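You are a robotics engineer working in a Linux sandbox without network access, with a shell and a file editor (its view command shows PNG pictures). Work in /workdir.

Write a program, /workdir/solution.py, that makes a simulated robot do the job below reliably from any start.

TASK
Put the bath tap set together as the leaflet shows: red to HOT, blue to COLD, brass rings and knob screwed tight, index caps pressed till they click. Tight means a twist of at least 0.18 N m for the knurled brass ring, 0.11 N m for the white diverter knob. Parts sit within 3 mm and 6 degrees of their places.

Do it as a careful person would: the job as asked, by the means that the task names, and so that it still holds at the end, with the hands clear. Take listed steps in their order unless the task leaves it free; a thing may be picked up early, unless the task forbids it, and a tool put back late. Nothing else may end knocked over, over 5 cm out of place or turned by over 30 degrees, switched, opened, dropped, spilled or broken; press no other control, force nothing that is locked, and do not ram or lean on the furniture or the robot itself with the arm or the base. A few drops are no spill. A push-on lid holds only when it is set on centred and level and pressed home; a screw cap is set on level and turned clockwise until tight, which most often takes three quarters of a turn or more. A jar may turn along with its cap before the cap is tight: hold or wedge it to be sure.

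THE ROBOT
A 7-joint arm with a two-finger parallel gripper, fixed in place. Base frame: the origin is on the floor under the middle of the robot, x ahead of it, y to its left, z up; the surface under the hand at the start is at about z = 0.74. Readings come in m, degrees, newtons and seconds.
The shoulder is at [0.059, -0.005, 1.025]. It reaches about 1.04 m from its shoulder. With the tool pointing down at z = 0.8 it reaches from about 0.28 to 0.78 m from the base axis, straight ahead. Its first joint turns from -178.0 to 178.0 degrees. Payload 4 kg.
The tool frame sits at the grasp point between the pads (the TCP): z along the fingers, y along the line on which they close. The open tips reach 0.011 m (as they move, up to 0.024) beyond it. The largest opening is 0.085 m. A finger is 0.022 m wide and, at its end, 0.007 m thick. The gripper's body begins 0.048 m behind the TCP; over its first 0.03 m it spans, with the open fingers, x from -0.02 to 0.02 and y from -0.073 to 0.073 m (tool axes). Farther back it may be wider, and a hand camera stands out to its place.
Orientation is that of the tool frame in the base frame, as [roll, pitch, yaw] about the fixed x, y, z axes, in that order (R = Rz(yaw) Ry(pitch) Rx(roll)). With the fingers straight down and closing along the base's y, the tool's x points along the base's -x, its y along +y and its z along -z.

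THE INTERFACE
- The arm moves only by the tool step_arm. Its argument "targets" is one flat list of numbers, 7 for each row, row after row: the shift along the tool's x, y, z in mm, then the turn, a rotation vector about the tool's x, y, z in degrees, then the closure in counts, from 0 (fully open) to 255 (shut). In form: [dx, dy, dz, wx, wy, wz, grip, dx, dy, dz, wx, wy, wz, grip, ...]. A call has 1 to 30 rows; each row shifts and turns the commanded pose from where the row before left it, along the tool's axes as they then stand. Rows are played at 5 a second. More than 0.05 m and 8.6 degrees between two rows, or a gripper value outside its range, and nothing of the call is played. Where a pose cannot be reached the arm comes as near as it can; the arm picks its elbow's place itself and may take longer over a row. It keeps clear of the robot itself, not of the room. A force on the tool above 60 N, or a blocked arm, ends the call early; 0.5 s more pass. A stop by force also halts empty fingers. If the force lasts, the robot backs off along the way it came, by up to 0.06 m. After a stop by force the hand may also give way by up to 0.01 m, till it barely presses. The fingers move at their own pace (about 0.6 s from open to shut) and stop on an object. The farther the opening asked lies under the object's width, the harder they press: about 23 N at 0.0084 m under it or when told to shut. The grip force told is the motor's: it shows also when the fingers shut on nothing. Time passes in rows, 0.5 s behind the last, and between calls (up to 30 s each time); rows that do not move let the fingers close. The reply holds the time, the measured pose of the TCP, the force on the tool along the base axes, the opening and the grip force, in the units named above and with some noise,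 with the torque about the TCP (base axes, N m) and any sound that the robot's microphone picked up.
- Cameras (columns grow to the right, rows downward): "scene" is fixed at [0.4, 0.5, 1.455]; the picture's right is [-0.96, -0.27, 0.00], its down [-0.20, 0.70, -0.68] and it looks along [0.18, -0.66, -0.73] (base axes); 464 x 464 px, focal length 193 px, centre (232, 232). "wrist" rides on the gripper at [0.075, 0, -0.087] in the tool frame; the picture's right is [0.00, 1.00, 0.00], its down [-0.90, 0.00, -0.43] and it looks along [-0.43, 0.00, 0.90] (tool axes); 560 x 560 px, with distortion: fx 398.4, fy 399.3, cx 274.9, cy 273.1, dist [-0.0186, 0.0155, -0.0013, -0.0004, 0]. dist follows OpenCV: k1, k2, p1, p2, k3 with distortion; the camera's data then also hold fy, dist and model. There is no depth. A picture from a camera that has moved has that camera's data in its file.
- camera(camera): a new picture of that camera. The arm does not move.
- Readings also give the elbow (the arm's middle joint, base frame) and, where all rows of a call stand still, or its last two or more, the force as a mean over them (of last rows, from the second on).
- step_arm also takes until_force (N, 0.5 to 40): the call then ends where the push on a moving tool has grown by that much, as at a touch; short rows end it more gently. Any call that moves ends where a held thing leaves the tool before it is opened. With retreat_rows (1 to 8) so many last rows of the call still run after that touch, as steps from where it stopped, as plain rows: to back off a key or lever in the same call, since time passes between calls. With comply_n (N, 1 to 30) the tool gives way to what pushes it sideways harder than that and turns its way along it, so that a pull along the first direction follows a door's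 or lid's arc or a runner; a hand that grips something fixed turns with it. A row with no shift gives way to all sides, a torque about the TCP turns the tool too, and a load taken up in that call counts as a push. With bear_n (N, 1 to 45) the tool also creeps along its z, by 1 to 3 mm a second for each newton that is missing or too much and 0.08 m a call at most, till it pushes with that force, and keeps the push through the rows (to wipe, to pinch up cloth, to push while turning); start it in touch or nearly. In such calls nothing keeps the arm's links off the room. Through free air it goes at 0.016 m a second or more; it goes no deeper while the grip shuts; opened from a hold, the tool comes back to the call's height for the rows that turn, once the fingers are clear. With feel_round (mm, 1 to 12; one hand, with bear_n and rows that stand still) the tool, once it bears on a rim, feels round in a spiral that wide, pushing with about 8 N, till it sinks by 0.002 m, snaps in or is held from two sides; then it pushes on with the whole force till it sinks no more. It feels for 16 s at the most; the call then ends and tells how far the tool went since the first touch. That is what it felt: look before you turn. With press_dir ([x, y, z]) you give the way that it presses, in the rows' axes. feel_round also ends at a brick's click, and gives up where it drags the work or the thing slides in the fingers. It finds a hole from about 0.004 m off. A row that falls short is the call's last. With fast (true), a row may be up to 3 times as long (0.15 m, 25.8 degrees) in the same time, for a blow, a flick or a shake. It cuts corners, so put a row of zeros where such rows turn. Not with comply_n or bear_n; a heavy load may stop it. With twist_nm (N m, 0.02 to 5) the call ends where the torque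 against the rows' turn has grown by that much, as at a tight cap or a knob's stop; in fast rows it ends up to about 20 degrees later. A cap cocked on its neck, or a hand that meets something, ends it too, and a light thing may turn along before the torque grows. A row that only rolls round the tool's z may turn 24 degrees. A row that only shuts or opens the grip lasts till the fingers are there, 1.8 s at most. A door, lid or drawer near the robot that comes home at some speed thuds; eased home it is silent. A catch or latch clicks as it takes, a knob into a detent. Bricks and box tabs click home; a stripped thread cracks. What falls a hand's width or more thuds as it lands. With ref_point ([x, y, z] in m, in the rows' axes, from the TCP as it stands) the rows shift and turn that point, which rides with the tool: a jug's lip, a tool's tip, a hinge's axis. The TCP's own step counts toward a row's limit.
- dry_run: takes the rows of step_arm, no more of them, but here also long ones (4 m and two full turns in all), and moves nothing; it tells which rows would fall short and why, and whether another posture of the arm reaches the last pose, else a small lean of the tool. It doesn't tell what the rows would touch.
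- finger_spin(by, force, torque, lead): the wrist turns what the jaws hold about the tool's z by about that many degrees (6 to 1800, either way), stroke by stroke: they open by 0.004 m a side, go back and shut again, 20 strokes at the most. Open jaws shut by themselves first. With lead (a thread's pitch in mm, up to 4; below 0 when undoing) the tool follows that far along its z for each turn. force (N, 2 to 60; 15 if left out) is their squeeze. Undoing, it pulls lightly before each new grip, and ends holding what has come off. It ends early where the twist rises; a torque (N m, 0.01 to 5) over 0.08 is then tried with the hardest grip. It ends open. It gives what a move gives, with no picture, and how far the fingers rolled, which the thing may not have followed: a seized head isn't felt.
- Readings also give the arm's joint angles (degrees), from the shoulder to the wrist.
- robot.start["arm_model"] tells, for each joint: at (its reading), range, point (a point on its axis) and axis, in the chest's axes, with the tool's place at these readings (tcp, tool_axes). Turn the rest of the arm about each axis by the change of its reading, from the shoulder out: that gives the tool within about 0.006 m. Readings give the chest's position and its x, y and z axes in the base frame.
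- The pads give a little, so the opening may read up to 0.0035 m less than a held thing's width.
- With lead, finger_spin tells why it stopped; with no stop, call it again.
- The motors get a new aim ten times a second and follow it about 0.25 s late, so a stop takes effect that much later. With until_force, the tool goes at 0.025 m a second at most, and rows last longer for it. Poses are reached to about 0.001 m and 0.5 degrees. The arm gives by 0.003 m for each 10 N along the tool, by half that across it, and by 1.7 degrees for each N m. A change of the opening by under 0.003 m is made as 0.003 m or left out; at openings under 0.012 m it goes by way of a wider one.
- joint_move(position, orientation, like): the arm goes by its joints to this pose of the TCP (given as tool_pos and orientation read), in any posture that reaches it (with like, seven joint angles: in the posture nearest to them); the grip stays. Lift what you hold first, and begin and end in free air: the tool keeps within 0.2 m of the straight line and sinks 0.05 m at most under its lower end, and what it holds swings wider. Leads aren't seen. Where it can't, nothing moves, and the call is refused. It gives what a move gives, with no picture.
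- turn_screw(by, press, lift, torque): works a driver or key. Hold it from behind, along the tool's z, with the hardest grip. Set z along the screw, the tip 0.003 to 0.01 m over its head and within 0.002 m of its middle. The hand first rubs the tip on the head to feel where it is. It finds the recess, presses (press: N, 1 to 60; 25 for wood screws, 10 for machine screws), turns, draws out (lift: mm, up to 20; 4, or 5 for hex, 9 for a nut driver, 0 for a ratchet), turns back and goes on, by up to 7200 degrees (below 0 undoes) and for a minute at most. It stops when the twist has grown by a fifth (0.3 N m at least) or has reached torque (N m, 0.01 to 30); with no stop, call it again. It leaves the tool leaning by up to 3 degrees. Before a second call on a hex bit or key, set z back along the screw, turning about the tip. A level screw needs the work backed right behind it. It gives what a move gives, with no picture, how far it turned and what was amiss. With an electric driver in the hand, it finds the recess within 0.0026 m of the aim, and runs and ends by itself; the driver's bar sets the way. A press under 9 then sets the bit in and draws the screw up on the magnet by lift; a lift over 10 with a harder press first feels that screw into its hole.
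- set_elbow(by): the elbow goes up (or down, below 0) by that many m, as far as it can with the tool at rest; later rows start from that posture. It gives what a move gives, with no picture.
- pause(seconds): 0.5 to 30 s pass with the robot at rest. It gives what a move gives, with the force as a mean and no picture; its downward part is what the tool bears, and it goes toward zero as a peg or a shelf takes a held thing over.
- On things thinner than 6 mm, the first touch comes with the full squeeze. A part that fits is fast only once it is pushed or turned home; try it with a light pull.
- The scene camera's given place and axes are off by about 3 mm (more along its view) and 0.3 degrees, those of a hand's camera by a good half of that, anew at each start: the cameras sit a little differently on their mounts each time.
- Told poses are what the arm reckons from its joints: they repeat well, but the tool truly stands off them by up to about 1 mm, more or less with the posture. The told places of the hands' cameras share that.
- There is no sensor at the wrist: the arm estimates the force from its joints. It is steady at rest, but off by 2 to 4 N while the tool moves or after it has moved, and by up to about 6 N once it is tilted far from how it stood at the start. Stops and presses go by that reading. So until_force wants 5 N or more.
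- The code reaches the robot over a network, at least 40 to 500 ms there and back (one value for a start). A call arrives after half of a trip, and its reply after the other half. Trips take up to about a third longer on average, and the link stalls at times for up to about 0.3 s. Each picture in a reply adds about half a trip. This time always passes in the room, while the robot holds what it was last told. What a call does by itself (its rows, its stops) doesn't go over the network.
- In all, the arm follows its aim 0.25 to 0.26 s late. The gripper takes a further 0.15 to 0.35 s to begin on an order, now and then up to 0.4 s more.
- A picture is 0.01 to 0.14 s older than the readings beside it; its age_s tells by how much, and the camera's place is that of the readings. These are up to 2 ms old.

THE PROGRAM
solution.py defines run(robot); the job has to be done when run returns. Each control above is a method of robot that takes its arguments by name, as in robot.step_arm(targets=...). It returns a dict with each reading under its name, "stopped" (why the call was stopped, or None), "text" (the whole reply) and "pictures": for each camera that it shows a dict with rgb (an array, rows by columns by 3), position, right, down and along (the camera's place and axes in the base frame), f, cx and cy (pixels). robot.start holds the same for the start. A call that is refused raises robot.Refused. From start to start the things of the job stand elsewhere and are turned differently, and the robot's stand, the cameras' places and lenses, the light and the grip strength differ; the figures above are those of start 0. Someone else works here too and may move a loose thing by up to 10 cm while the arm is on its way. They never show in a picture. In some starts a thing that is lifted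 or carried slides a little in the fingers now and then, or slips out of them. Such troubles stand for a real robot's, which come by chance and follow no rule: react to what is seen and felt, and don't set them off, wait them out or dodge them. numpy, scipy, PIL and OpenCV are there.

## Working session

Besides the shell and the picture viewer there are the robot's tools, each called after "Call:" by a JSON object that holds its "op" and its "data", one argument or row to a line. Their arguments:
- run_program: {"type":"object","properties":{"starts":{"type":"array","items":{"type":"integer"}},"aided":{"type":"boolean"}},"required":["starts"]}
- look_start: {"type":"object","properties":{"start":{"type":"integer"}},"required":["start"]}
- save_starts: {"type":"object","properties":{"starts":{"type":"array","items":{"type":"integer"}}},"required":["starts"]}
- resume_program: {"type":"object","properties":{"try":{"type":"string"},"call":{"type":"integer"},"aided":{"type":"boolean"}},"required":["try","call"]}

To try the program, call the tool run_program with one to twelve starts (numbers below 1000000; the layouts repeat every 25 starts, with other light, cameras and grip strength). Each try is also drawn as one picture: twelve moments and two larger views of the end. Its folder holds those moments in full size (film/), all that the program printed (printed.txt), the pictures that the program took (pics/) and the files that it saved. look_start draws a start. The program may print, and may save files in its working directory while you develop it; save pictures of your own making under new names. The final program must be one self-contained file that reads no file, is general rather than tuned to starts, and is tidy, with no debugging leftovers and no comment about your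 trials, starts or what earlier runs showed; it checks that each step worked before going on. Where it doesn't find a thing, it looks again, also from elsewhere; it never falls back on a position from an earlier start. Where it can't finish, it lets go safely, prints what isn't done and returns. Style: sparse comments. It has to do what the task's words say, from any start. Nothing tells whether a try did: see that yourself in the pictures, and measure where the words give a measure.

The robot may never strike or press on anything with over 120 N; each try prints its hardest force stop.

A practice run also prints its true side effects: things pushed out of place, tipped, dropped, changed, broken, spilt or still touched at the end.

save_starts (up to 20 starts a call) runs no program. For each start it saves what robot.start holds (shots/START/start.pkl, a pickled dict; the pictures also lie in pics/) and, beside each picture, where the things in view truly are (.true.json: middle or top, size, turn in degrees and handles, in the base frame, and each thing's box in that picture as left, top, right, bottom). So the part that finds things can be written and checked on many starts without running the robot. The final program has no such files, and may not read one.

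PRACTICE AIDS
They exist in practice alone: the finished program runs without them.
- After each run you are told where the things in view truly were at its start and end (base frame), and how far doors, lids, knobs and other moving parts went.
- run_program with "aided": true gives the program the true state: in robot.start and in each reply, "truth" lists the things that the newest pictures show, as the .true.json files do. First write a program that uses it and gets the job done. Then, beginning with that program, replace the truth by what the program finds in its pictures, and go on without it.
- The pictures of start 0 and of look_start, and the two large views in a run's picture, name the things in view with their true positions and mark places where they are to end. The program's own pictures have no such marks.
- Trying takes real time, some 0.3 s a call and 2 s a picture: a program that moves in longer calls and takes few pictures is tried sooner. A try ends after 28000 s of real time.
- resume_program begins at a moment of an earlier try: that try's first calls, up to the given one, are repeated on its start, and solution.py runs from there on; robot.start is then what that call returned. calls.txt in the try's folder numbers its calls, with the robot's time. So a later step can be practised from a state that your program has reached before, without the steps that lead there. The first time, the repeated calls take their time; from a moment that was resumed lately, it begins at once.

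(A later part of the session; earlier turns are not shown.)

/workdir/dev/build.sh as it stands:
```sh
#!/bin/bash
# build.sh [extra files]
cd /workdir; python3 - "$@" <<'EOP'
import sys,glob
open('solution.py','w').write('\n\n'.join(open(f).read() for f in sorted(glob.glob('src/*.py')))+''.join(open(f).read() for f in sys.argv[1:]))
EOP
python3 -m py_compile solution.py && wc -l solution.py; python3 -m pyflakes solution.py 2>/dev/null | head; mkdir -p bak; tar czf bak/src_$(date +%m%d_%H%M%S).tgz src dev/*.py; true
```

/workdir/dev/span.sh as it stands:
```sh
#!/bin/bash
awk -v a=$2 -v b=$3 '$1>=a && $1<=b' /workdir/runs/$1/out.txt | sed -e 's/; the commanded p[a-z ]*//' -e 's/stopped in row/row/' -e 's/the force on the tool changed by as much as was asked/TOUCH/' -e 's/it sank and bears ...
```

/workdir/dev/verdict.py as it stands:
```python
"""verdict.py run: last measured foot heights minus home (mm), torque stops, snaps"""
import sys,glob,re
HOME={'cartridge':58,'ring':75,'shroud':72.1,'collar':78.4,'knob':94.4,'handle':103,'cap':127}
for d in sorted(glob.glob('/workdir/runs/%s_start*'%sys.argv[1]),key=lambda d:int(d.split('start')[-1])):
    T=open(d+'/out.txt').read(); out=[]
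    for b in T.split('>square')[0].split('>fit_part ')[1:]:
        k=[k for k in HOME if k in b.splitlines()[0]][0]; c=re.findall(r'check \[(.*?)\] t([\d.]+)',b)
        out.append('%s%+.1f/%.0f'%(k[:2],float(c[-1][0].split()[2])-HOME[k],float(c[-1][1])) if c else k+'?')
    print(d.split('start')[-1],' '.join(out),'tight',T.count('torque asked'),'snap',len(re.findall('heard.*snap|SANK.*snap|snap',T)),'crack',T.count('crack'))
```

Call:
{"op": "run_program", "data": {
  "starts": [2012,2013,2014,2015,2016,2017,2018,2019,2020,2021,2022,2024]
}}

```text
start 2012: the program ran to its end; ended at 1282 s after 442 calls; force stops 0; side effects: none; picture: runs/026_start2012/film.png
truly, at the start (base frame, m): bath tap body middle [0.224, -0.546, 0.802], turned -171.0 degrees; red tap cartridge middle [0.437, -0.58, 0.788], turned -93.0 degrees; chrome shroud middle [0.507, -0.501, 0.765], turned 53.0 degrees; cross handle middle [0.402, -0.517, 0.762], turned -126.0 degrees; blue tap cartridge middle [0.219, -0.671, 0.788], turned 53.0 degrees; chrome shroud middle [-0.042, -0.589, 0.765], turned -171.0 degrees; cross handle middle [0.046, -0.575, 0.762], turned -126.0 degrees; black diverter collar middle [0.372, -0.398, 0.748], turned 139.0 degrees; knurled brass ring middle [0.499, -0.582, 0.761], turned -171.0 degrees; red index cap middle [0.521, -0.395, 0.756], turned 76.0 degrees; knurled brass ring middle [-0.015, -0.692, 0.761], turned 102.0 degrees; blue index cap middle [-0.103, -0.474, 0.75], turned -9.0 degrees; white diverter knob middle [0.044, -0.499, 0.762], turned -171.0 degrees
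truly, at the end (base frame, m): bath tap body middle [0.224, -0.546, 0.802], turned -171.0 degrees; chrome shroud middle [0.157, -0.599, 0.837], turned 20.0 degrees; cross handle middle [0.305, -0.573, 0.865], turned -171.0 degrees; chrome shroud middle [0.305, -0.574, 0.837], turned -141.0 degrees; cross handle middle [0.157, -0.598, 0.865], turned -81.0 degrees; black diverter collar middle [0.231, -0.585, 0.836], turned 150.0 degrees; red index cap middle [0.305, -0.573, 0.884], turned 50.0 degrees; blue index cap middle [0.157, -0.598, 0.884], turned -129.0 degrees; white diverter knob middle [0.231, -0.585, 0.856], turned -162.0 degrees; green work board middle [0.226, -0.556, 0.745], turned -171.0 degrees; tap leaflet middle [0.175, -0.812, 0.873], turned -171.0 degrees

start 2013: the program ran to its end; ended at 1281 s after 485 calls; force stops 0; side effects: none; picture: runs/026_start2013/film.png
truly, at the start (base frame, m): bath tap body middle [0.568, 0.191, 0.802], turned 0.0 degrees; red tap cartridge middle [0.657, 0.397, 0.788], turned 24.0 degrees; chrome shroud middle [0.536, 0.511, 0.765], turned 18.0 degrees; cross handle middle [0.581, 0.415, 0.762], turned 42.0 degrees; blue tap cartridge middle [0.716, 0.02, 0.788], turned -177.0 degrees; chrome shroud middle [0.604, -0.064, 0.765], turned -82.0 degrees; cross handle middle [0.591, 0.025, 0.762], turned -37.0 degrees; black diverter collar middle [0.405, 0.308, 0.748], turned 41.0 degrees; knurled brass ring middle [0.651, 0.539, 0.757], turned -80.0 degrees; red index cap middle [0.461, 0.531, 0.75], turned -172.0 degrees; knurled brass ring middle [0.682, -0.078, 0.761], turned 36.0 degrees; blue index cap middle [0.747, -0.036, 0.75], turned 98.0 degrees; white diverter knob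 middle [0.51, 0.007, 0.762], turned -121.0 degrees; folded pyjama top middle [0.636, -0.256, 0.771], turned -81.0 degrees; folded pyjama top middle [0.646, -0.251, 0.75], turned -83.0 degrees
truly, at the end (base frame, m): bath tap body middle [0.568, 0.192, 0.802], turned 0.0 degrees; chrome shroud middle [0.493, 0.23, 0.837], turned -1.0 degrees; cross handle middle [0.493, 0.231, 0.865], turned 0.0 degrees; chrome shroud middle [0.643, 0.233, 0.837], turned -53.0 degrees; cross handle middle [0.644, 0.232, 0.865], turned 0.0 degrees; black diverter collar middle [0.568, 0.232, 0.836], turned 11.0 degrees; red index cap middle [0.493, 0.231, 0.884], turned 44.0 degrees; blue index cap middle [0.643, 0.232, 0.884], turned -9.0 degrees; white diverter knob middle [0.568, 0.232, 0.856], turned -99.0 degrees; green work board middle [0.576, 0.204, 0.745], turned -82.0 degrees; tap leaflet middle [0.846, 0.27, 0.873], turned -86.0 degrees; yellow pyjama top middle [0.5, 0.661, 0.772], its own corners (two of the hem, then the upper outer ends) [[0.516, 0.584, 0.741], [0.498, 0.654, 0.741], [0.591, 0.724, 0.741], [0.432, 0.596, 0.741]], the middle of its top edge [0.511, 0.747, 0.745], 20% lying open

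start 2014: the program ran to its end; ended at 1083 s after 412 calls; force stops 0; side effects: none; picture: runs/026_start2014/film.png
truly, at the start (base frame, m): bath tap body middle [0.625, 0.031, 0.802], turned -97.0 degrees; red tap cartridge middle [0.748, 0.176, 0.788], turned -92.0 degrees; chrome shroud middle [0.67, 0.351, 0.765], turned 179.0 degrees; cross handle middle [0.654, 0.242, 0.762], turned 124.0 degrees; blue tap cartridge middle [0.706, -0.182, 0.788], turned 110.0 degrees; chrome shroud middle [0.573, -0.249, 0.765], turned -151.0 degrees; cross handle middle [0.604, -0.148, 0.762], turned -52.0 degrees; black diverter collar middle [0.512, 0.115, 0.748], turned 117.0 degrees; knurled brass ring middle [0.743, 0.257, 0.761], turned 96.0 degrees; red index cap middle [0.555, 0.294, 0.756], turned -31.0 degrees; knurled brass ring middle [0.705, -0.263, 0.761], turned 40.0 degrees; blue index cap middle [0.476, -0.181, 0.746], turned -13.0 degrees; white diverter knob middle [0.531, -0.13, 0.762], turned -97.0 degrees; green work board middle [0.635, 0.029, 0.745], turned -97.0 degrees
truly, at the end (base frame, m): bath tap body middle [0.626, 0.031, 0.802], turned -97.0 degrees; chrome shroud middle [0.673, 0.1, 0.837], turned 158.0 degrees; cross handle middle [0.674, 0.101, 0.865], turned 84.0 degrees; chrome shroud middle [0.657, -0.049, 0.837], turned -130.0 degrees; cross handle middle [0.657, -0.049, 0.865], turned -8.0 degrees; black diverter collar middle [0.665, 0.025, 0.836], turned 119.0 degrees; red index cap middle [0.674, 0.1, 0.884], turned -52.0 degrees; blue index cap middle [0.657, -0.049, 0.884], turned -9.0 degrees; white diverter knob middle [0.665, 0.026, 0.856], turned -82.0 degrees; green work board middle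 [0.635, 0.029, 0.745], turned -97.0 degrees; tap leaflet middle [0.894, 0.01, 0.873], turned -89.0 degrees

start 2015: the program ran to its end; ended at 1306 s after 468 calls; force stops 0; side effects: none; picture: runs/026_start2015/film.png
truly, at the start (base frame, m): bath tap body middle [0.634, -0.046, 0.802], turned -85.0 degrees; red tap cartridge middle [0.721, 0.161, 0.788], turned -21.0 degrees; chrome shroud middle [0.48, 0.228, 0.761], turned -171.0 degrees; cross handle middle [0.618, 0.133, 0.762], turned -40.0 degrees; blue tap cartridge middle [0.753, -0.242, 0.788], turned 73.0 degrees; chrome shroud middle [0.659, -0.315, 0.765], turned -85.0 degrees; cross handle middle [0.651, -0.225, 0.762], turned -40.0 degrees; black diverter collar middle [0.489, 0.049, 0.748], turned -122.0 degrees; knurled brass ring middle [0.622, 0.231, 0.761], turned -90.0 degrees; knurled brass ring middle [0.738, -0.302, 0.761], turned -85.0 degrees; blue index cap middle [0.575, -0.256, 0.756], turned -65.0 degrees; white diverter knob middle [0.558, -0.358, 0.762], turned -41.0 degrees; green work board middle [0.644, -0.045, 0.745], turned -85.0 degrees
truly, at the end (base frame, m): bath tap body middle [0.635, -0.046, 0.802], turned -85.0 degrees; chrome shroud middle [0.668, 0.032, 0.837], turned 159.0 degrees; cross handle middle [0.668, 0.032, 0.865], turned -85.0 degrees; chrome shroud middle [0.681, -0.117, 0.837], turned -79.0 degrees; cross handle middle [0.682, -0.117, 0.865], turned 5.0 degrees; black diverter collar middle [0.675, -0.043, 0.836], turned -132.0 degrees; red index cap middle [0.668, 0.032, 0.884], turned 155.0 degrees; blue index cap middle [0.682, -0.117, 0.884], turned -50.0 degrees; white diverter knob middle [0.675, -0.042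, 0.856], turned -19.0 degrees; green work board middle [0.644, -0.045, 0.745], turned -85.0 degrees; tap leaflet middle [0.908, -0.103, 0.873], turned -88.0 degrees
The chrome shroud slipped out of the fingers.

start 2016: the program ran to its end; ended at 1312 s after 440 calls; force stops 0; side effects: none; picture: runs/026_start2016/film.png
truly, at the start (base frame, m): bath tap body middle [0.58, 0.055, 0.802], turned -97.0 degrees; red tap cartridge middle [0.695, 0.217, 0.788], turned -90.0 degrees; chrome shroud middle [0.65, 0.356, 0.765], turned -67.0 degrees; cross handle middle [0.603, 0.234, 0.762], turned -52.0 degrees; blue tap cartridge middle [0.666, -0.134, 0.788], turned -65.0 degrees; chrome shroud middle [0.546, -0.212, 0.765], turned -97.0 degrees; cross handle middle [0.557, -0.123, 0.762], turned -52.0 degrees; black diverter collar middle [0.467, 0.148, 0.748], turned -66.0 degrees; knurled brass ring middle [0.751, 0.312, 0.759], turned 53.0 degrees; red index cap middle [0.489, 0.321, 0.746], turned -11.0 degrees; knurled brass ring middle [0.656, -0.234, 0.761], turned -119.0 degrees; blue index cap middle [0.483, -0.198, 0.756], turned -24.0 degrees; white diverter knob middle [0.462, -0.137, 0.762], turned 104.0 degrees; green work board middle [0.59, 0.054, 0.745], turned -97.0 degrees; tap leaflet middle [0.846, 0.005, 0.873], turned -103.0 degrees
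truly, at the end (base frame, m): bath tap body middle [0.581, 0.056, 0.802], turned -97.0 degrees; chrome shroud middle [0.631, 0.125, 0.837], turned -86.0 degrees; cross handle middle [0.63, 0.125, 0.865], turned -96.0 degrees; chrome shroud middle [0.612, -0.023, 0.837], turned -77.0 degrees; cross handle middle [0.611, -0.024, 0.865], turned -9.0 degrees; black diverter collar middle [0.62, 0.051, 0.836], turned -51.0 degrees; red index cap middle [0.63, 0.125, 0.884], turned 9.0 degrees; blue index cap middle [0.611, -0.024, 0.884], turned -2.0 degrees; white diverter knob middle [0.621, 0.051, 0.856], turned 121.0 degrees; green work board middle [0.59, 0.054, 0.745], turned -97.0 degrees; tap leaflet middle [0.846, 0.005, 0.873], turned -103.0 degrees

start 2017: the program ran to its end; ended at 1059 s after 406 calls; force stops 0; side effects: none; picture: runs/026_start2017/film.png
truly, at the start (base frame, m): bath tap body middle [0.57, 0.212, 0.802], turned -85.0 degrees; red tap cartridge middle [0.689, 0.283, 0.788], turned -156.0 degrees; chrome shroud middle [0.544, 0.481, 0.765], turned -85.0 degrees; cross handle middle [0.583, 0.4, 0.762], turned -80.0 degrees; blue tap cartridge middle [0.666, 0.041, 0.788], turned -85.0 degrees; chrome shroud middle [0.595, -0.056, 0.765], turned -85.0 degrees; cross handle middle [0.586, 0.033, 0.762], turned -40.0 degrees; black diverter collar middle [0.45, 0.207, 0.753], turned -79.0 degrees; knurled brass ring middle [0.625, 0.484, 0.761], turned -85.0 degrees; knurled brass ring middle [0.738, -0.06, 0.757], turned 151.0 degrees; blue index cap middle [0.518, 0.014, 0.756], turned -132.0 degrees; white diverter knob middle [0.47, -0.067, 0.752], turned 18.0 degrees; green work board middle [0.58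, 0.213, 0.745], turned -85.0 degrees
truly, at the end (base frame, m): bath tap body middle [0.57, 0.213, 0.802], turned -85.0 degrees; chrome shroud middle [0.602, 0.292, 0.837], turned -106.0 degrees; cross handle middle [0.603, 0.291, 0.865], turned -85.0 degrees; chrome shroud middle [0.618, 0.142, 0.837], turned -64.0 degrees; cross handle middle [0.617, 0.142, 0.865], turned 5.0 degrees; black diverter collar middle [0.61, 0.217, 0.836], turned -43.0 degrees; red index cap middle [0.603, 0.291, 0.884], turned 176.0 degrees; blue index cap middle [0.617, 0.142, 0.884], turned -119.0 degrees; white diverter knob middle [0.61, 0.216, 0.856], turned 34.0 degrees; green work board middle [0.58, 0.213, 0.745], turned -85.0 degrees; tap leaflet middle [0.841, 0.282, 0.873], turned -91.0 degrees

start 2018: the program ran to its end; ended at 1224 s after 472 calls; force stops 0; side effects: none; picture: runs/026_start2018/film.png
truly, at the start (base frame, m): bath tap body middle [0.627, 0.099, 0.802], turned -98.0 degrees; red tap cartridge middle [0.728, 0.251, 0.788], turned 67.0 degrees; chrome shroud middle [0.582, 0.4, 0.765], turned -86.0 degrees; cross handle middle [0.653, 0.277, 0.762], turned -53.0 degrees; blue tap cartridge middle [0.7, -0.077, 0.788], turned 10.0 degrees; chrome shroud middle [0.663, -0.189, 0.765], turned 75.0 degrees; cross handle middle [0.6, -0.079, 0.762], turned -53.0 degrees; black diverter collar middle [0.513, 0.154, 0.753], turned 59.0 degrees; knurled brass ring middle [0.787, 0.351, 0.761], turned -46.0 degrees; red index cap middle [0.718, 0.445, 0.746], turned 40.0 degrees; knurled brass ring middle [0.482, -0.061, 0.758], turned 26.0 degrees; blue index cap middle [0.722, -0.198, 0.752], turned 148.0 degrees;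 white diverter knob middle [0.457, -0.161, 0.754], turned -99.0 degrees; folded pyjama top middle [0.563, -0.361, 0.771], turned -97.0 degrees; folded pyjama top middle [0.574, -0.358, 0.75], turned -100.0 degrees
truly, at the end (base frame, m): bath tap body middle [0.627, 0.099, 0.802], turned -98.0 degrees; chrome shroud middle [0.679, 0.168, 0.837], turned -108.0 degrees; cross handle middle [0.678, 0.168, 0.865], turned -98.0 degrees; chrome shroud middle [0.657, 0.019, 0.837], turned 95.0 degrees; cross handle middle [0.656, 0.02, 0.865], turned -98.0 degrees; black diverter collar middle [0.667, 0.093, 0.836], turned -3.0 degrees; red index cap middle [0.678, 0.168, 0.884], turned 0.0 degrees; blue index cap middle [0.656, 0.019, 0.884], turned 92.0 degrees; white diverter knob middle [0.667, 0.094, 0.856], turned 87.0 degrees; green work board middle [0.637, 0.098, 0.745], turned -98.0 degrees; tap leaflet middle [0.875, 0.068, 0.873], turned -101.0 degrees

start 2019: the program ran to its end; ended at 1240 s after 407 calls; force stops 0; side effects: none; picture: runs/026_start2019/film.png
truly, at the start (base frame, m): bath tap body middle [0.571, 0.15, 0.802], turned -87.0 degrees; red tap cartridge middle [0.64, 0.335, 0.788], turned -87.0 degrees; chrome shroud middle [0.561, 0.453, 0.765], turned -109.0 degrees; cross handle middle [0.561, 0.33, 0.762], turned -42.0 degrees; blue tap cartridge middle [0.698, -0.027, 0.788], turned 100.0 degrees; chrome shroud middle [0.556, -0.125, 0.765], turned -81.0 degrees; cross handle middle [0.582, -0.029, 0.762], turned -42.0 degrees; black diverter collar middle [0.443, 0.249, 0.748], turned -14.0 degrees; knurled brass ring middle [0.635, 0.42, 0.761], turned -87.0 degrees; red index cap middle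 [0.47, 0.465, 0.756], turned 83.0 degrees; knurled brass ring middle [0.47, -0.151, 0.758], turned 34.0 degrees; white diverter knob middle [0.506, -0.024, 0.762], turned -87.0 degrees
truly, at the end (base frame, m): bath tap body middle [0.572, 0.151, 0.802], turned -87.0 degrees; chrome shroud middle [0.608, 0.228, 0.837], turned -129.0 degrees; cross handle middle [0.608, 0.228, 0.865], turned -87.0 degrees; chrome shroud middle [0.617, 0.079, 0.837], turned -59.0 degrees; cross handle middle [0.617, 0.078, 0.865], turned 3.0 degrees; black diverter collar middle [0.612, 0.154, 0.836], turned -2.0 degrees; red index cap middle [0.608, 0.228, 0.884], turned 57.0 degrees; blue index cap middle [0.616, 0.078, 0.884], turned -156.0 degrees; white diverter knob middle [0.612, 0.153, 0.856], turned -71.0 degrees; green work board middle [0.581, 0.151, 0.745], turned -87.0 degrees; tap leaflet middle [0.829, 0.171, 0.873], turned -84.0 degrees

start 2020: the program ran to its end; ended at 1125 s after 451 calls; force stops 0; side effects: none; picture: runs/026_start2020/film.png
truly, at the start (base frame, m): bath tap body middle [0.484, 0.08, 0.8], turned 11.0 degrees; red tap cartridge middle [0.712, 0.228, 0.788], turned 163.0 degrees; chrome shroud middle [0.593, 0.41, 0.765], turned -95.0 degrees; cross handle middle [0.607, 0.313, 0.762], turned -177.0 degrees; blue tap cartridge middle [0.76, 0.075, 0.788], turned -26.0 degrees; chrome shroud middle [0.679, -0.174, 0.765], turned -80.0 degrees; cross handle middle [0.664, -0.085, 0.762], turned -35.0 degrees; black diverter collar middle [0.613, -0.023, 0.758], turned -89.0 degrees; knurled brass ring middle [0.716, 0.435, 0.756], turned 127.0 degrees; red index cap middle [0.648, 0.434, 0.751], turned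 -13.0 degrees; knurled brass ring middle [0.776, -0.12, 0.761], turned -143.0 degrees; blue index cap middle [0.609, -0.197, 0.756], turned 151.0 degrees; white diverter knob middle [0.6, -0.15, 0.762], turned 99.0 degrees; green work board middle [0.644, 0.094, 0.745], turned -80.0 degrees
truly, at the end (base frame, m): bath tap body middle [0.483, 0.08, 0.8], turned 11.0 degrees; chrome shroud middle [0.546, 0.133, 0.839], turned -123.0 degrees; cross handle middle [0.545, 0.132, 0.867], turned -169.0 degrees; chrome shroud middle [0.399, 0.104, 0.83], turned -41.0 degrees; cross handle middle [0.398, 0.104, 0.858], turned 11.0 degrees; black diverter collar middle [0.473, 0.118, 0.833], turned -74.0 degrees; red index cap middle [0.397, 0.104, 0.877], turned -144.0 degrees; white diverter knob middle [0.472, 0.118, 0.854], turned 120.0 degrees; green work board middle [0.644, 0.094, 0.745], turned -80.0 degrees
The red cartridge slipped out of the fingers.

start 2021: the program ran to its end; ended at 1149 s after 480 calls; force stops 0; side effects: none; picture: runs/026_start2021/film.png
truly, at the start (base frame, m): bath tap body middle [0.612, 0.056, 0.802], turned -11.0 degrees; red tap cartridge middle [0.748, 0.24, 0.788], turned -94.0 degrees; chrome shroud middle [0.656, 0.331, 0.765], turned -92.0 degrees; cross handle middle [0.668, 0.246, 0.762], turned -49.0 degrees; blue tap cartridge middle [0.748, -0.164, 0.788], turned 114.0 degrees; chrome shroud middle [0.742, -0.238, 0.765], turned 101.0 degrees; cross handle middle [0.643, -0.15, 0.762], turned 126.0 degrees; knurled brass ring middle [0.814, 0.347, 0.759], turned -81.0 degrees; knurled brass ring middle [0.554, -0.239, 0.761], turned -9.0 degrees; blue index cap middle [0.613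, -0.226, 0.756], turned 92.0 degrees; white diverter knob middle [0.567, -0.097, 0.762], turned -94.0 degrees; folded pyjama top middle [0.624, -0.397, 0.771], turned -93.0 degrees
truly, at the end (base frame, m): bath tap body middle [0.613, 0.056, 0.802], turned -11.0 degrees; chrome shroud middle [0.694, 0.082, 0.837], turned -114.0 degrees; cross handle middle [0.694, 0.081, 0.865], turned -11.0 degrees; chrome shroud middle [0.546, 0.11, 0.837], turned 128.0 degrees; cross handle middle [0.547, 0.109, 0.865], turned 169.0 degrees; black diverter collar middle [0.621, 0.095, 0.836], turned -113.0 degrees; red index cap middle [0.547, 0.11, 0.884], turned -63.0 degrees; white diverter knob middle [0.62, 0.095, 0.856], turned -77.0 degrees; green work board middle [0.665, 0.066, 0.745], turned -94.0 degrees
The blue cartridge slipped out of the fingers.
The red cartridge slipped out of the fingers.
The brass ring slipped out of the fingers.
The cross handle slipped out of the fingers.

start 2022: the program ran to its end; ended at 1151 s after 459 calls; force stops 0; side effects: none; picture: runs/026_start2022/film.png
truly, at the start (base frame, m): bath tap body middle [0.55, 0.252, 0.802], turned -78.0 degrees; red tap cartridge middle [0.592, 0.445, 0.788], turned -78.0 degrees; chrome shroud middle [0.443, 0.559, 0.765], turned 98.0 degrees; cross handle middle [0.521, 0.448, 0.762], turned 1.0 degrees; blue tap cartridge middle [0.701, 0.108, 0.788], turned 148.0 degrees; chrome shroud middle [0.473, -0.006, 0.761], turned 131.0 degrees; cross handle middle [0.587, 0.076, 0.762], turned -33.0 degrees; black diverter collar middle [0.443, 0.156, 0.748], turned -32.0 degrees; knurled brass ring middle [0.431, 0.407, 0.761], turned -48.0 degrees; red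 index cap middle [0.65, 0.59, 0.746], turned 143.0 degrees; knurled brass ring middle [0.724, -0.013, 0.761], turned -123.0 degrees; blue index cap middle [0.662, 0.026, 0.756], turned -167.0 degrees; white diverter knob middle [0.502, 0.068, 0.762], turned 30.0 degrees
truly, at the end (base frame, m): bath tap body middle [0.551, 0.253, 0.802], turned -78.0 degrees; chrome shroud middle [0.575, 0.335, 0.837], turned 75.0 degrees; cross handle middle [0.575, 0.335, 0.865], turned 12.0 degrees; chrome shroud middle [0.605, 0.188, 0.837], turned 154.0 degrees; cross handle middle [0.605, 0.188, 0.865], turned 11.0 degrees; black diverter collar middle [0.589, 0.262, 0.836], turned -18.0 degrees; red index cap middle [0.575, 0.335, 0.884], turned 168.0 degrees; blue index cap middle [0.605, 0.188, 0.884], turned -145.0 degrees; white diverter knob middle [0.59, 0.261, 0.856], turned 40.0 degrees; green work board middle [0.56, 0.255, 0.745], turned -78.0 degrees; tap leaflet middle [0.806, 0.397, 0.873], turned -78.0 degrees
The cross handle slipped out of the fingers.

start 2024: the program ran to its end; ended at 1276 s after 470 calls; force stops 0; side effects: none; picture: runs/026_start2024/film.png
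truly, at the start (base frame, m): bath tap body middle [0.624, 0.205, 0.802], turned -83.0 degrees; red tap cartridge middle [0.698, 0.404, 0.788], turned 140.0 degrees; chrome shroud middle [0.577, 0.507, 0.765], turned 83.0 degrees; cross handle middle [0.591, 0.38, 0.762], turned 147.0 degrees; blue tap cartridge middle [0.739, 0.019, 0.788], turned 34.0 degrees; chrome shroud middle [0.704, -0.079, 0.765], turned -100.0 degrees; cross handle middle [0.645, 0.026, 0.762], turned -38.0 degrees; black diverter collar middle [0.477, 0.189, 0.748], turned 150.0 degrees; knurled brass ring middle [0.481, 0.497, 0.761], turned 68.0 degrees; knurled brass ring middle [0.774, -0.072, 0.761], turned 78.0 degrees; green work board middle [0.634, 0.206, 0.745], turned -83.0 degrees
truly, at the end (base frame, m): bath tap body middle [0.625, 0.205, 0.802], turned -83.0 degrees; chrome shroud middle [0.674, 0.135, 0.837], turned 52.0 degrees; cross handle middle [0.655, 0.285, 0.865], turned 97.0 degrees; chrome shroud middle [0.656, 0.285, 0.837], turned -68.0 degrees; cross handle middle [0.674, 0.136, 0.865], turned 6.0 degrees; red index cap middle [0.655, 0.284, 0.884], turned -99.0 degrees; blue index cap middle [0.673, 0.135, 0.884], turned -159.0 degrees; white diverter knob middle [0.664, 0.21, 0.856], turned -149.0 degrees; green work board middle [0.634, 0.206, 0.745], turned -83.0 degrees; tap leaflet middle [0.894, 0.248, 0.873], turned -85.0 degrees
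```

```bash
cd /workdir && dev/build.sh; python3 dev/verdict.py 026; python3 dev/odd.py 026 | grep -v "loc 2 put$"
```

```text
1860 solution.py
2012 ca+0.3/0 ca-0.1/0 ri+0.0/0 ri-0.2/0 sh-0.1/1 sh-0.3/0 co-0.2/1 kn-0.8/1 ha-0.5/1 ha-0.3/0 ca+0.5/0 ca+0.3/1 tight 3 snap 2 crack 0
2013 ca+0.3/0 ca-0.4/0 ri+0.4/3 ri+1.2/3 sh-0.2/1 sh-0.2/0 co-0.1/1 kn-0.6/0 ha+0.0/0 ha+0.6/1 ca+0.1/2 ca+0.0/2 tight 3 snap 2 crack 0
2014 ca+0.0/0 ca-0.3/0 ri+0.4/2 ri+0.2/3 sh+0.1/0 sh-0.2/1 co-0.2/1 kn-0.7/1 ha+0.0/1 ha-0.1/1 ca+0.3/1 ca+0.5/1 tight 3 snap 2 crack 0
2015 ca-0.1/0 ca+0.4/0 ri-0.4/0 ri+0.0/1 sh-0.1/1 sh+0.1/0 co+0.0/1 kn+0.0/0 ha+0.1/1 ha+0.2/2 ca+0.9/1 ca+0.4/1 tight 3 snap 2 crack 0
2016 ca+0.2/0 ca-0.1/0 ri+0.4/3 ri+0.1/4 sh-0.1/1 sh+0.0/1 co-0.2/0 kn-0.5/1 ha+0.3/1 ha+0.0/1 ca+1.0/2 ca+0.5/1 tight 3 snap 2 crack 0
2017 ca-0.2/0 ca-0.6/0 ri+0.5/4 ri+0.2/3 sh-0.7/1 sh+0.0/1 co-0.4/1 kn-0.6/2 ha+0.3/0 ha+0.4/0 ca+0.1/1 ca+0.0/1 tight 3 snap 2 crack 0
2018 ca-0.1/0 ca+0.0/0 ri+0.7/3 ri+0.0/3 sh-0.2/1 sh+0.2/0 co+0.0/0 kn-0.5/1 ha+0.1/1 ha+0.4/1 ca+0.6/2 ca+0.4/1 tight 3 snap 2 crack 0
2019 ca+0.4/0 ca-0.2/0 ri+0.7/3 ri+0.7/3 sh+0.3/2 sh-0.1/1 co+0.0/0 kn+0.3/2 ha+0.7/1 ha+0.4/0 ca+1.0/1 ca+0.5/0 tight 3 snap 2 crack 0
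2020 ca+0.0/0 ca+0.0/0 ri-0.2/3 ri-0.2/2 sh-0.2/0 sh-0.1/1 co-0.4/1 kn-1.1/1 ha+0.0/1 ha-0.4/2 ca+0.1/0 ca-0.9/0 tight 3 snap 2 crack 0
2021 ca-0.1/0 ca+0.5/0 ri+0.6/3 ri+0.4/3 sh+0.2/1 sh-0.1/0 co-0.4/1 kn+0.0/0 ha+1.1/1 ha+0.3/1 ca-0.1/2 ca+0.2/0 tight 3 snap 2 crack 0
2022 ca+0.6/1 ca-0.2/1 ri+1.0/3 ri+0.5/3 sh+0.5/1 sh+0.9/2 co+0.6/1 kn-0.6/1 ha+1.5/0 ha+0.8/1 ca+0.6/1 ca+0.7/1 tight 3 snap 2 crack 0
2024 ca+0.2/0 ca+0.6/3 ri+0.2/0 ri-0.1/0 sh+0.3/1 sh+0.3/1 co+0.2/1 kn-0.3/2 ha-0.4/2 ha+0.5/1 ca+0.1/0 ca+0.5/1 tight 3 snap 2 crack 0
== 2012 1282.0 end cpu 129 | 
   354.3 brass ring (COLD) loc 1 search
   657.6 chrome shroud (COLD) loc 1 search
== 2013 1280.7 end cpu 108 | 
   689.4 black collar loc 2 graspX
   1157.9 blue index cap (COLD) loc 3 put put
== 2014 1082.7 end cpu 86 | 
== 2015 1305.9 end cpu 127 | The chrome shroud slipped out of the fingers.
   539.0 chrome shroud (HOT) loc 5 DROP travelX moved graspX put put
== 2016 1312.0 end cpu 109 | 
== 2017 1059.3 end cpu 92 | 
== 2018 1224.2 end cpu 116 | 
   1017.7 red index cap (HOT) loc 3 put put
== 2019 1239.5 end cpu 97 | 
== 2020 1125.0 end cpu 90 | The red cartridge slipped out of the fingers.
   97.2 red cartridge (HOT) loc 2 DROP
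== 2021 1149.3 end cpu 111 | The blue cartridge slipped out of the fingers.
The red cartr
   40.0 blue cartridge (COLD) loc 2 DROP
   113.0 red cartridge (HOT) loc 2 DROP
   386.5 brass ring (HOT) loc 2 DROP travelX
   936.0 cross handle (COLD) loc 2 DROP travelX
== 2022 1151.2 end cpu 117 | The cross handle slipped out of the fingers.
   908.8 cross handle (COLD) loc 2 DROP travelX
   973.3 red index cap (HOT) loc 3 put put
== 2024 1275.6 end cpu 117 | 
   602.1 chrome shroud (COLD) loc 1 search
   711.5 white knob loc 3 put put
```

```bash
cd /workdir && dev/span.sh 026_start2013 689 730 | cut -c1-130; echo ...; dev/span.sh 026_start2015 539 700 | cut -c1-130 | head -32; echo ...; dev/span.sh 026_start2021 40 75 | cut -c1-150;  echo ...; dev/span.sh 026_start2020 97 130 | cut -c1-150; echo ...; dev/span.sh 026_start2012 354 420 | grep -v find_body | cut -c1-130 | head -5
```

```text
 689.4 check [75.4 1.3 71.9] t0.4 y-0.5 
 689.4 >fit_part black collar
 695.6 locate black collar [405.3 308.4 748.0] tilt 0 c0.75 e0.90 
 695.6 plan c0.3 pitch 0 tip 3.0 lean 0 tilt 0
 710.1 grasp False w 33.5 miss [-0.3 0.0 45.2]
 720.4 locate black collar [386.0 386.3 748.0] tilt 0 c0.81 e0.91 
 720.4 plan c0.3 pitch 0 tip 3.0 lean 0 tilt 0
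 728.6 grasp True w 21.3 miss [-0.1 -0.1 0.2]
...
 539.0 check [74.9 -0.0 75.0] t0.7 y-0.2 
 539.0 >fit_part chrome shroud (HOT)
 545.1 locate chrome shroud [480.1 227.6 761.6] tilt 14 c0.56 e0.65 
 545.1 plan c0.4 pitch 10 tip 10.5 lean 5 tilt 0
 564.5 grasp True w 47.9 miss [-0.2 -0.5 -0.1]
 567.1 ! row 4: the held thing left the tool831.9 F [1.1 1.0 -1.6]
 568.6 travel False miss [-129.7 161.8 -107.8 -0.5 -11.5 13.2] j [23.1 37.4 -2.6 96.7 5.9 45.2 -13.2]
 584.9 locate chrome shroud [658.8 -315.3 765.5] tilt 0 c0.74 e0.72 
 584.9 plan c0.0 pitch 0 tip 10.5 lean 0 tilt 0
 591.2 still_shows False 
 591.2 grasp False w 60.4 miss [0.7 0.3 45.1]
 598.8 locate chrome shroud [471.7 133.3 755.5] tilt 180 c0.60 e0.67 
 598.8 None
 598.8 plan c18.6 pitch 130 tip 13.8 lean 50 tilt 90
 624.5 grasp True w 47.6 miss [-0.8 -0.1 -0.6]
 625.8 >put_down [551.9 172.1 775.2] t90.0 y-159.0
 645.4 locate chrome shroud [540.8 184.4 774.5] tilt 89 c0.55 e0.68 
 645.4 None
 645.4 plan c4.2 pitch 50 tip 11.2 lean 41 tilt 23
 666.5 grasp True w 48.8 miss [-0.2 -0.3 1.0]
 668.4 >put_down [540.9 189.1 760.4] t22.9 y-40.2
 686.5 locate chrome shroud [536.0 191.4 765.5] tilt 0 c0.71 e0.72 
 686.5 plan c0.0 pitch 0 tip 10.5 lean 0 tilt 0
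...
 40.0 find_body True [621.0 96.0 750.0] t0.0 y-11.4
 40.0 calibrate True 
 40.0 survey None mount [1.3 -0.8 -2.6 -0.0 0.0 -0.3]
 40.0 >fit_part blue cartridge (COLD)
 59.4 locate blue cartridge [748.1 -164.8 788.0] tilt 0 c0.69 e0.86 
 59.4 plan c0.5 pitch 10 tip 46.6 lean 10 tilt 0
 71.6 grasp True w 8.0 miss [0.3 -1.0 0.2]
 72.8 ! row 2: the held thing left the tool850.8 F [0.4 -0.2 -2.4]
...
 97.2 check [75.3 0.2 58.0] t0.2 y0.2 
 97.2 >fit_part red cartridge (HOT)
 102.5 locate red cartridge [711.6 228.8 788.0] tilt 0 c0.85 e0.85 
 102.5 plan c0.2 pitch 0 tip 46.5 lean 0 tilt 3
 114.1 grasp True w 8.1 miss [0.3 0.1 -0.2]
 115.3 ! row 2: the held thing left the tool851.2 F [-1.1 1.7 0.1]
 120.5 locate red cartridge [709.4 228.6 788.0] tilt 0 c0.83 e0.79 
 120.5 plan c0.2 pitch 0 tip 46.5 lean 0 tilt 3
...
 354.3 check [-74.9 0.1 75.0] t0.3 y0.1 
 354.3 >fit_part brass ring (COLD)
 360.6 >search .
 394.1 locate brass ring [-16.0 -692.9 760.6] tilt 0 c0.89 e0.70 
 394.1 plan c0.3 pitch 0 tip 7.0 lean 0 tilt 0
```

```bash
cd /workdir && dev/build.sh && grep -nE "open\(|pickle|truth|trace|import " solution.py; grep -n "print(" solution.py; md5sum solution.py; cp solution.py bak/solution_final_candidate.py
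```

```text
1860 solution.py
6:from collections import namedtuple
7:from copy import copy
8:from functools import lru_cache
9:from itertools import product
11:import cv2
12:import numpy as np
13:from scipy.spatial.transform import Rotation as Rot
1377:            print(f"The {self.kind.name} slipped out of the fingers.")
1858:        print(f"Stopped: {trouble}. Not done: {', '.join(missing)}.")
e2f37e28d61c67a49460f3f2f6d50bb5  solution.py
```

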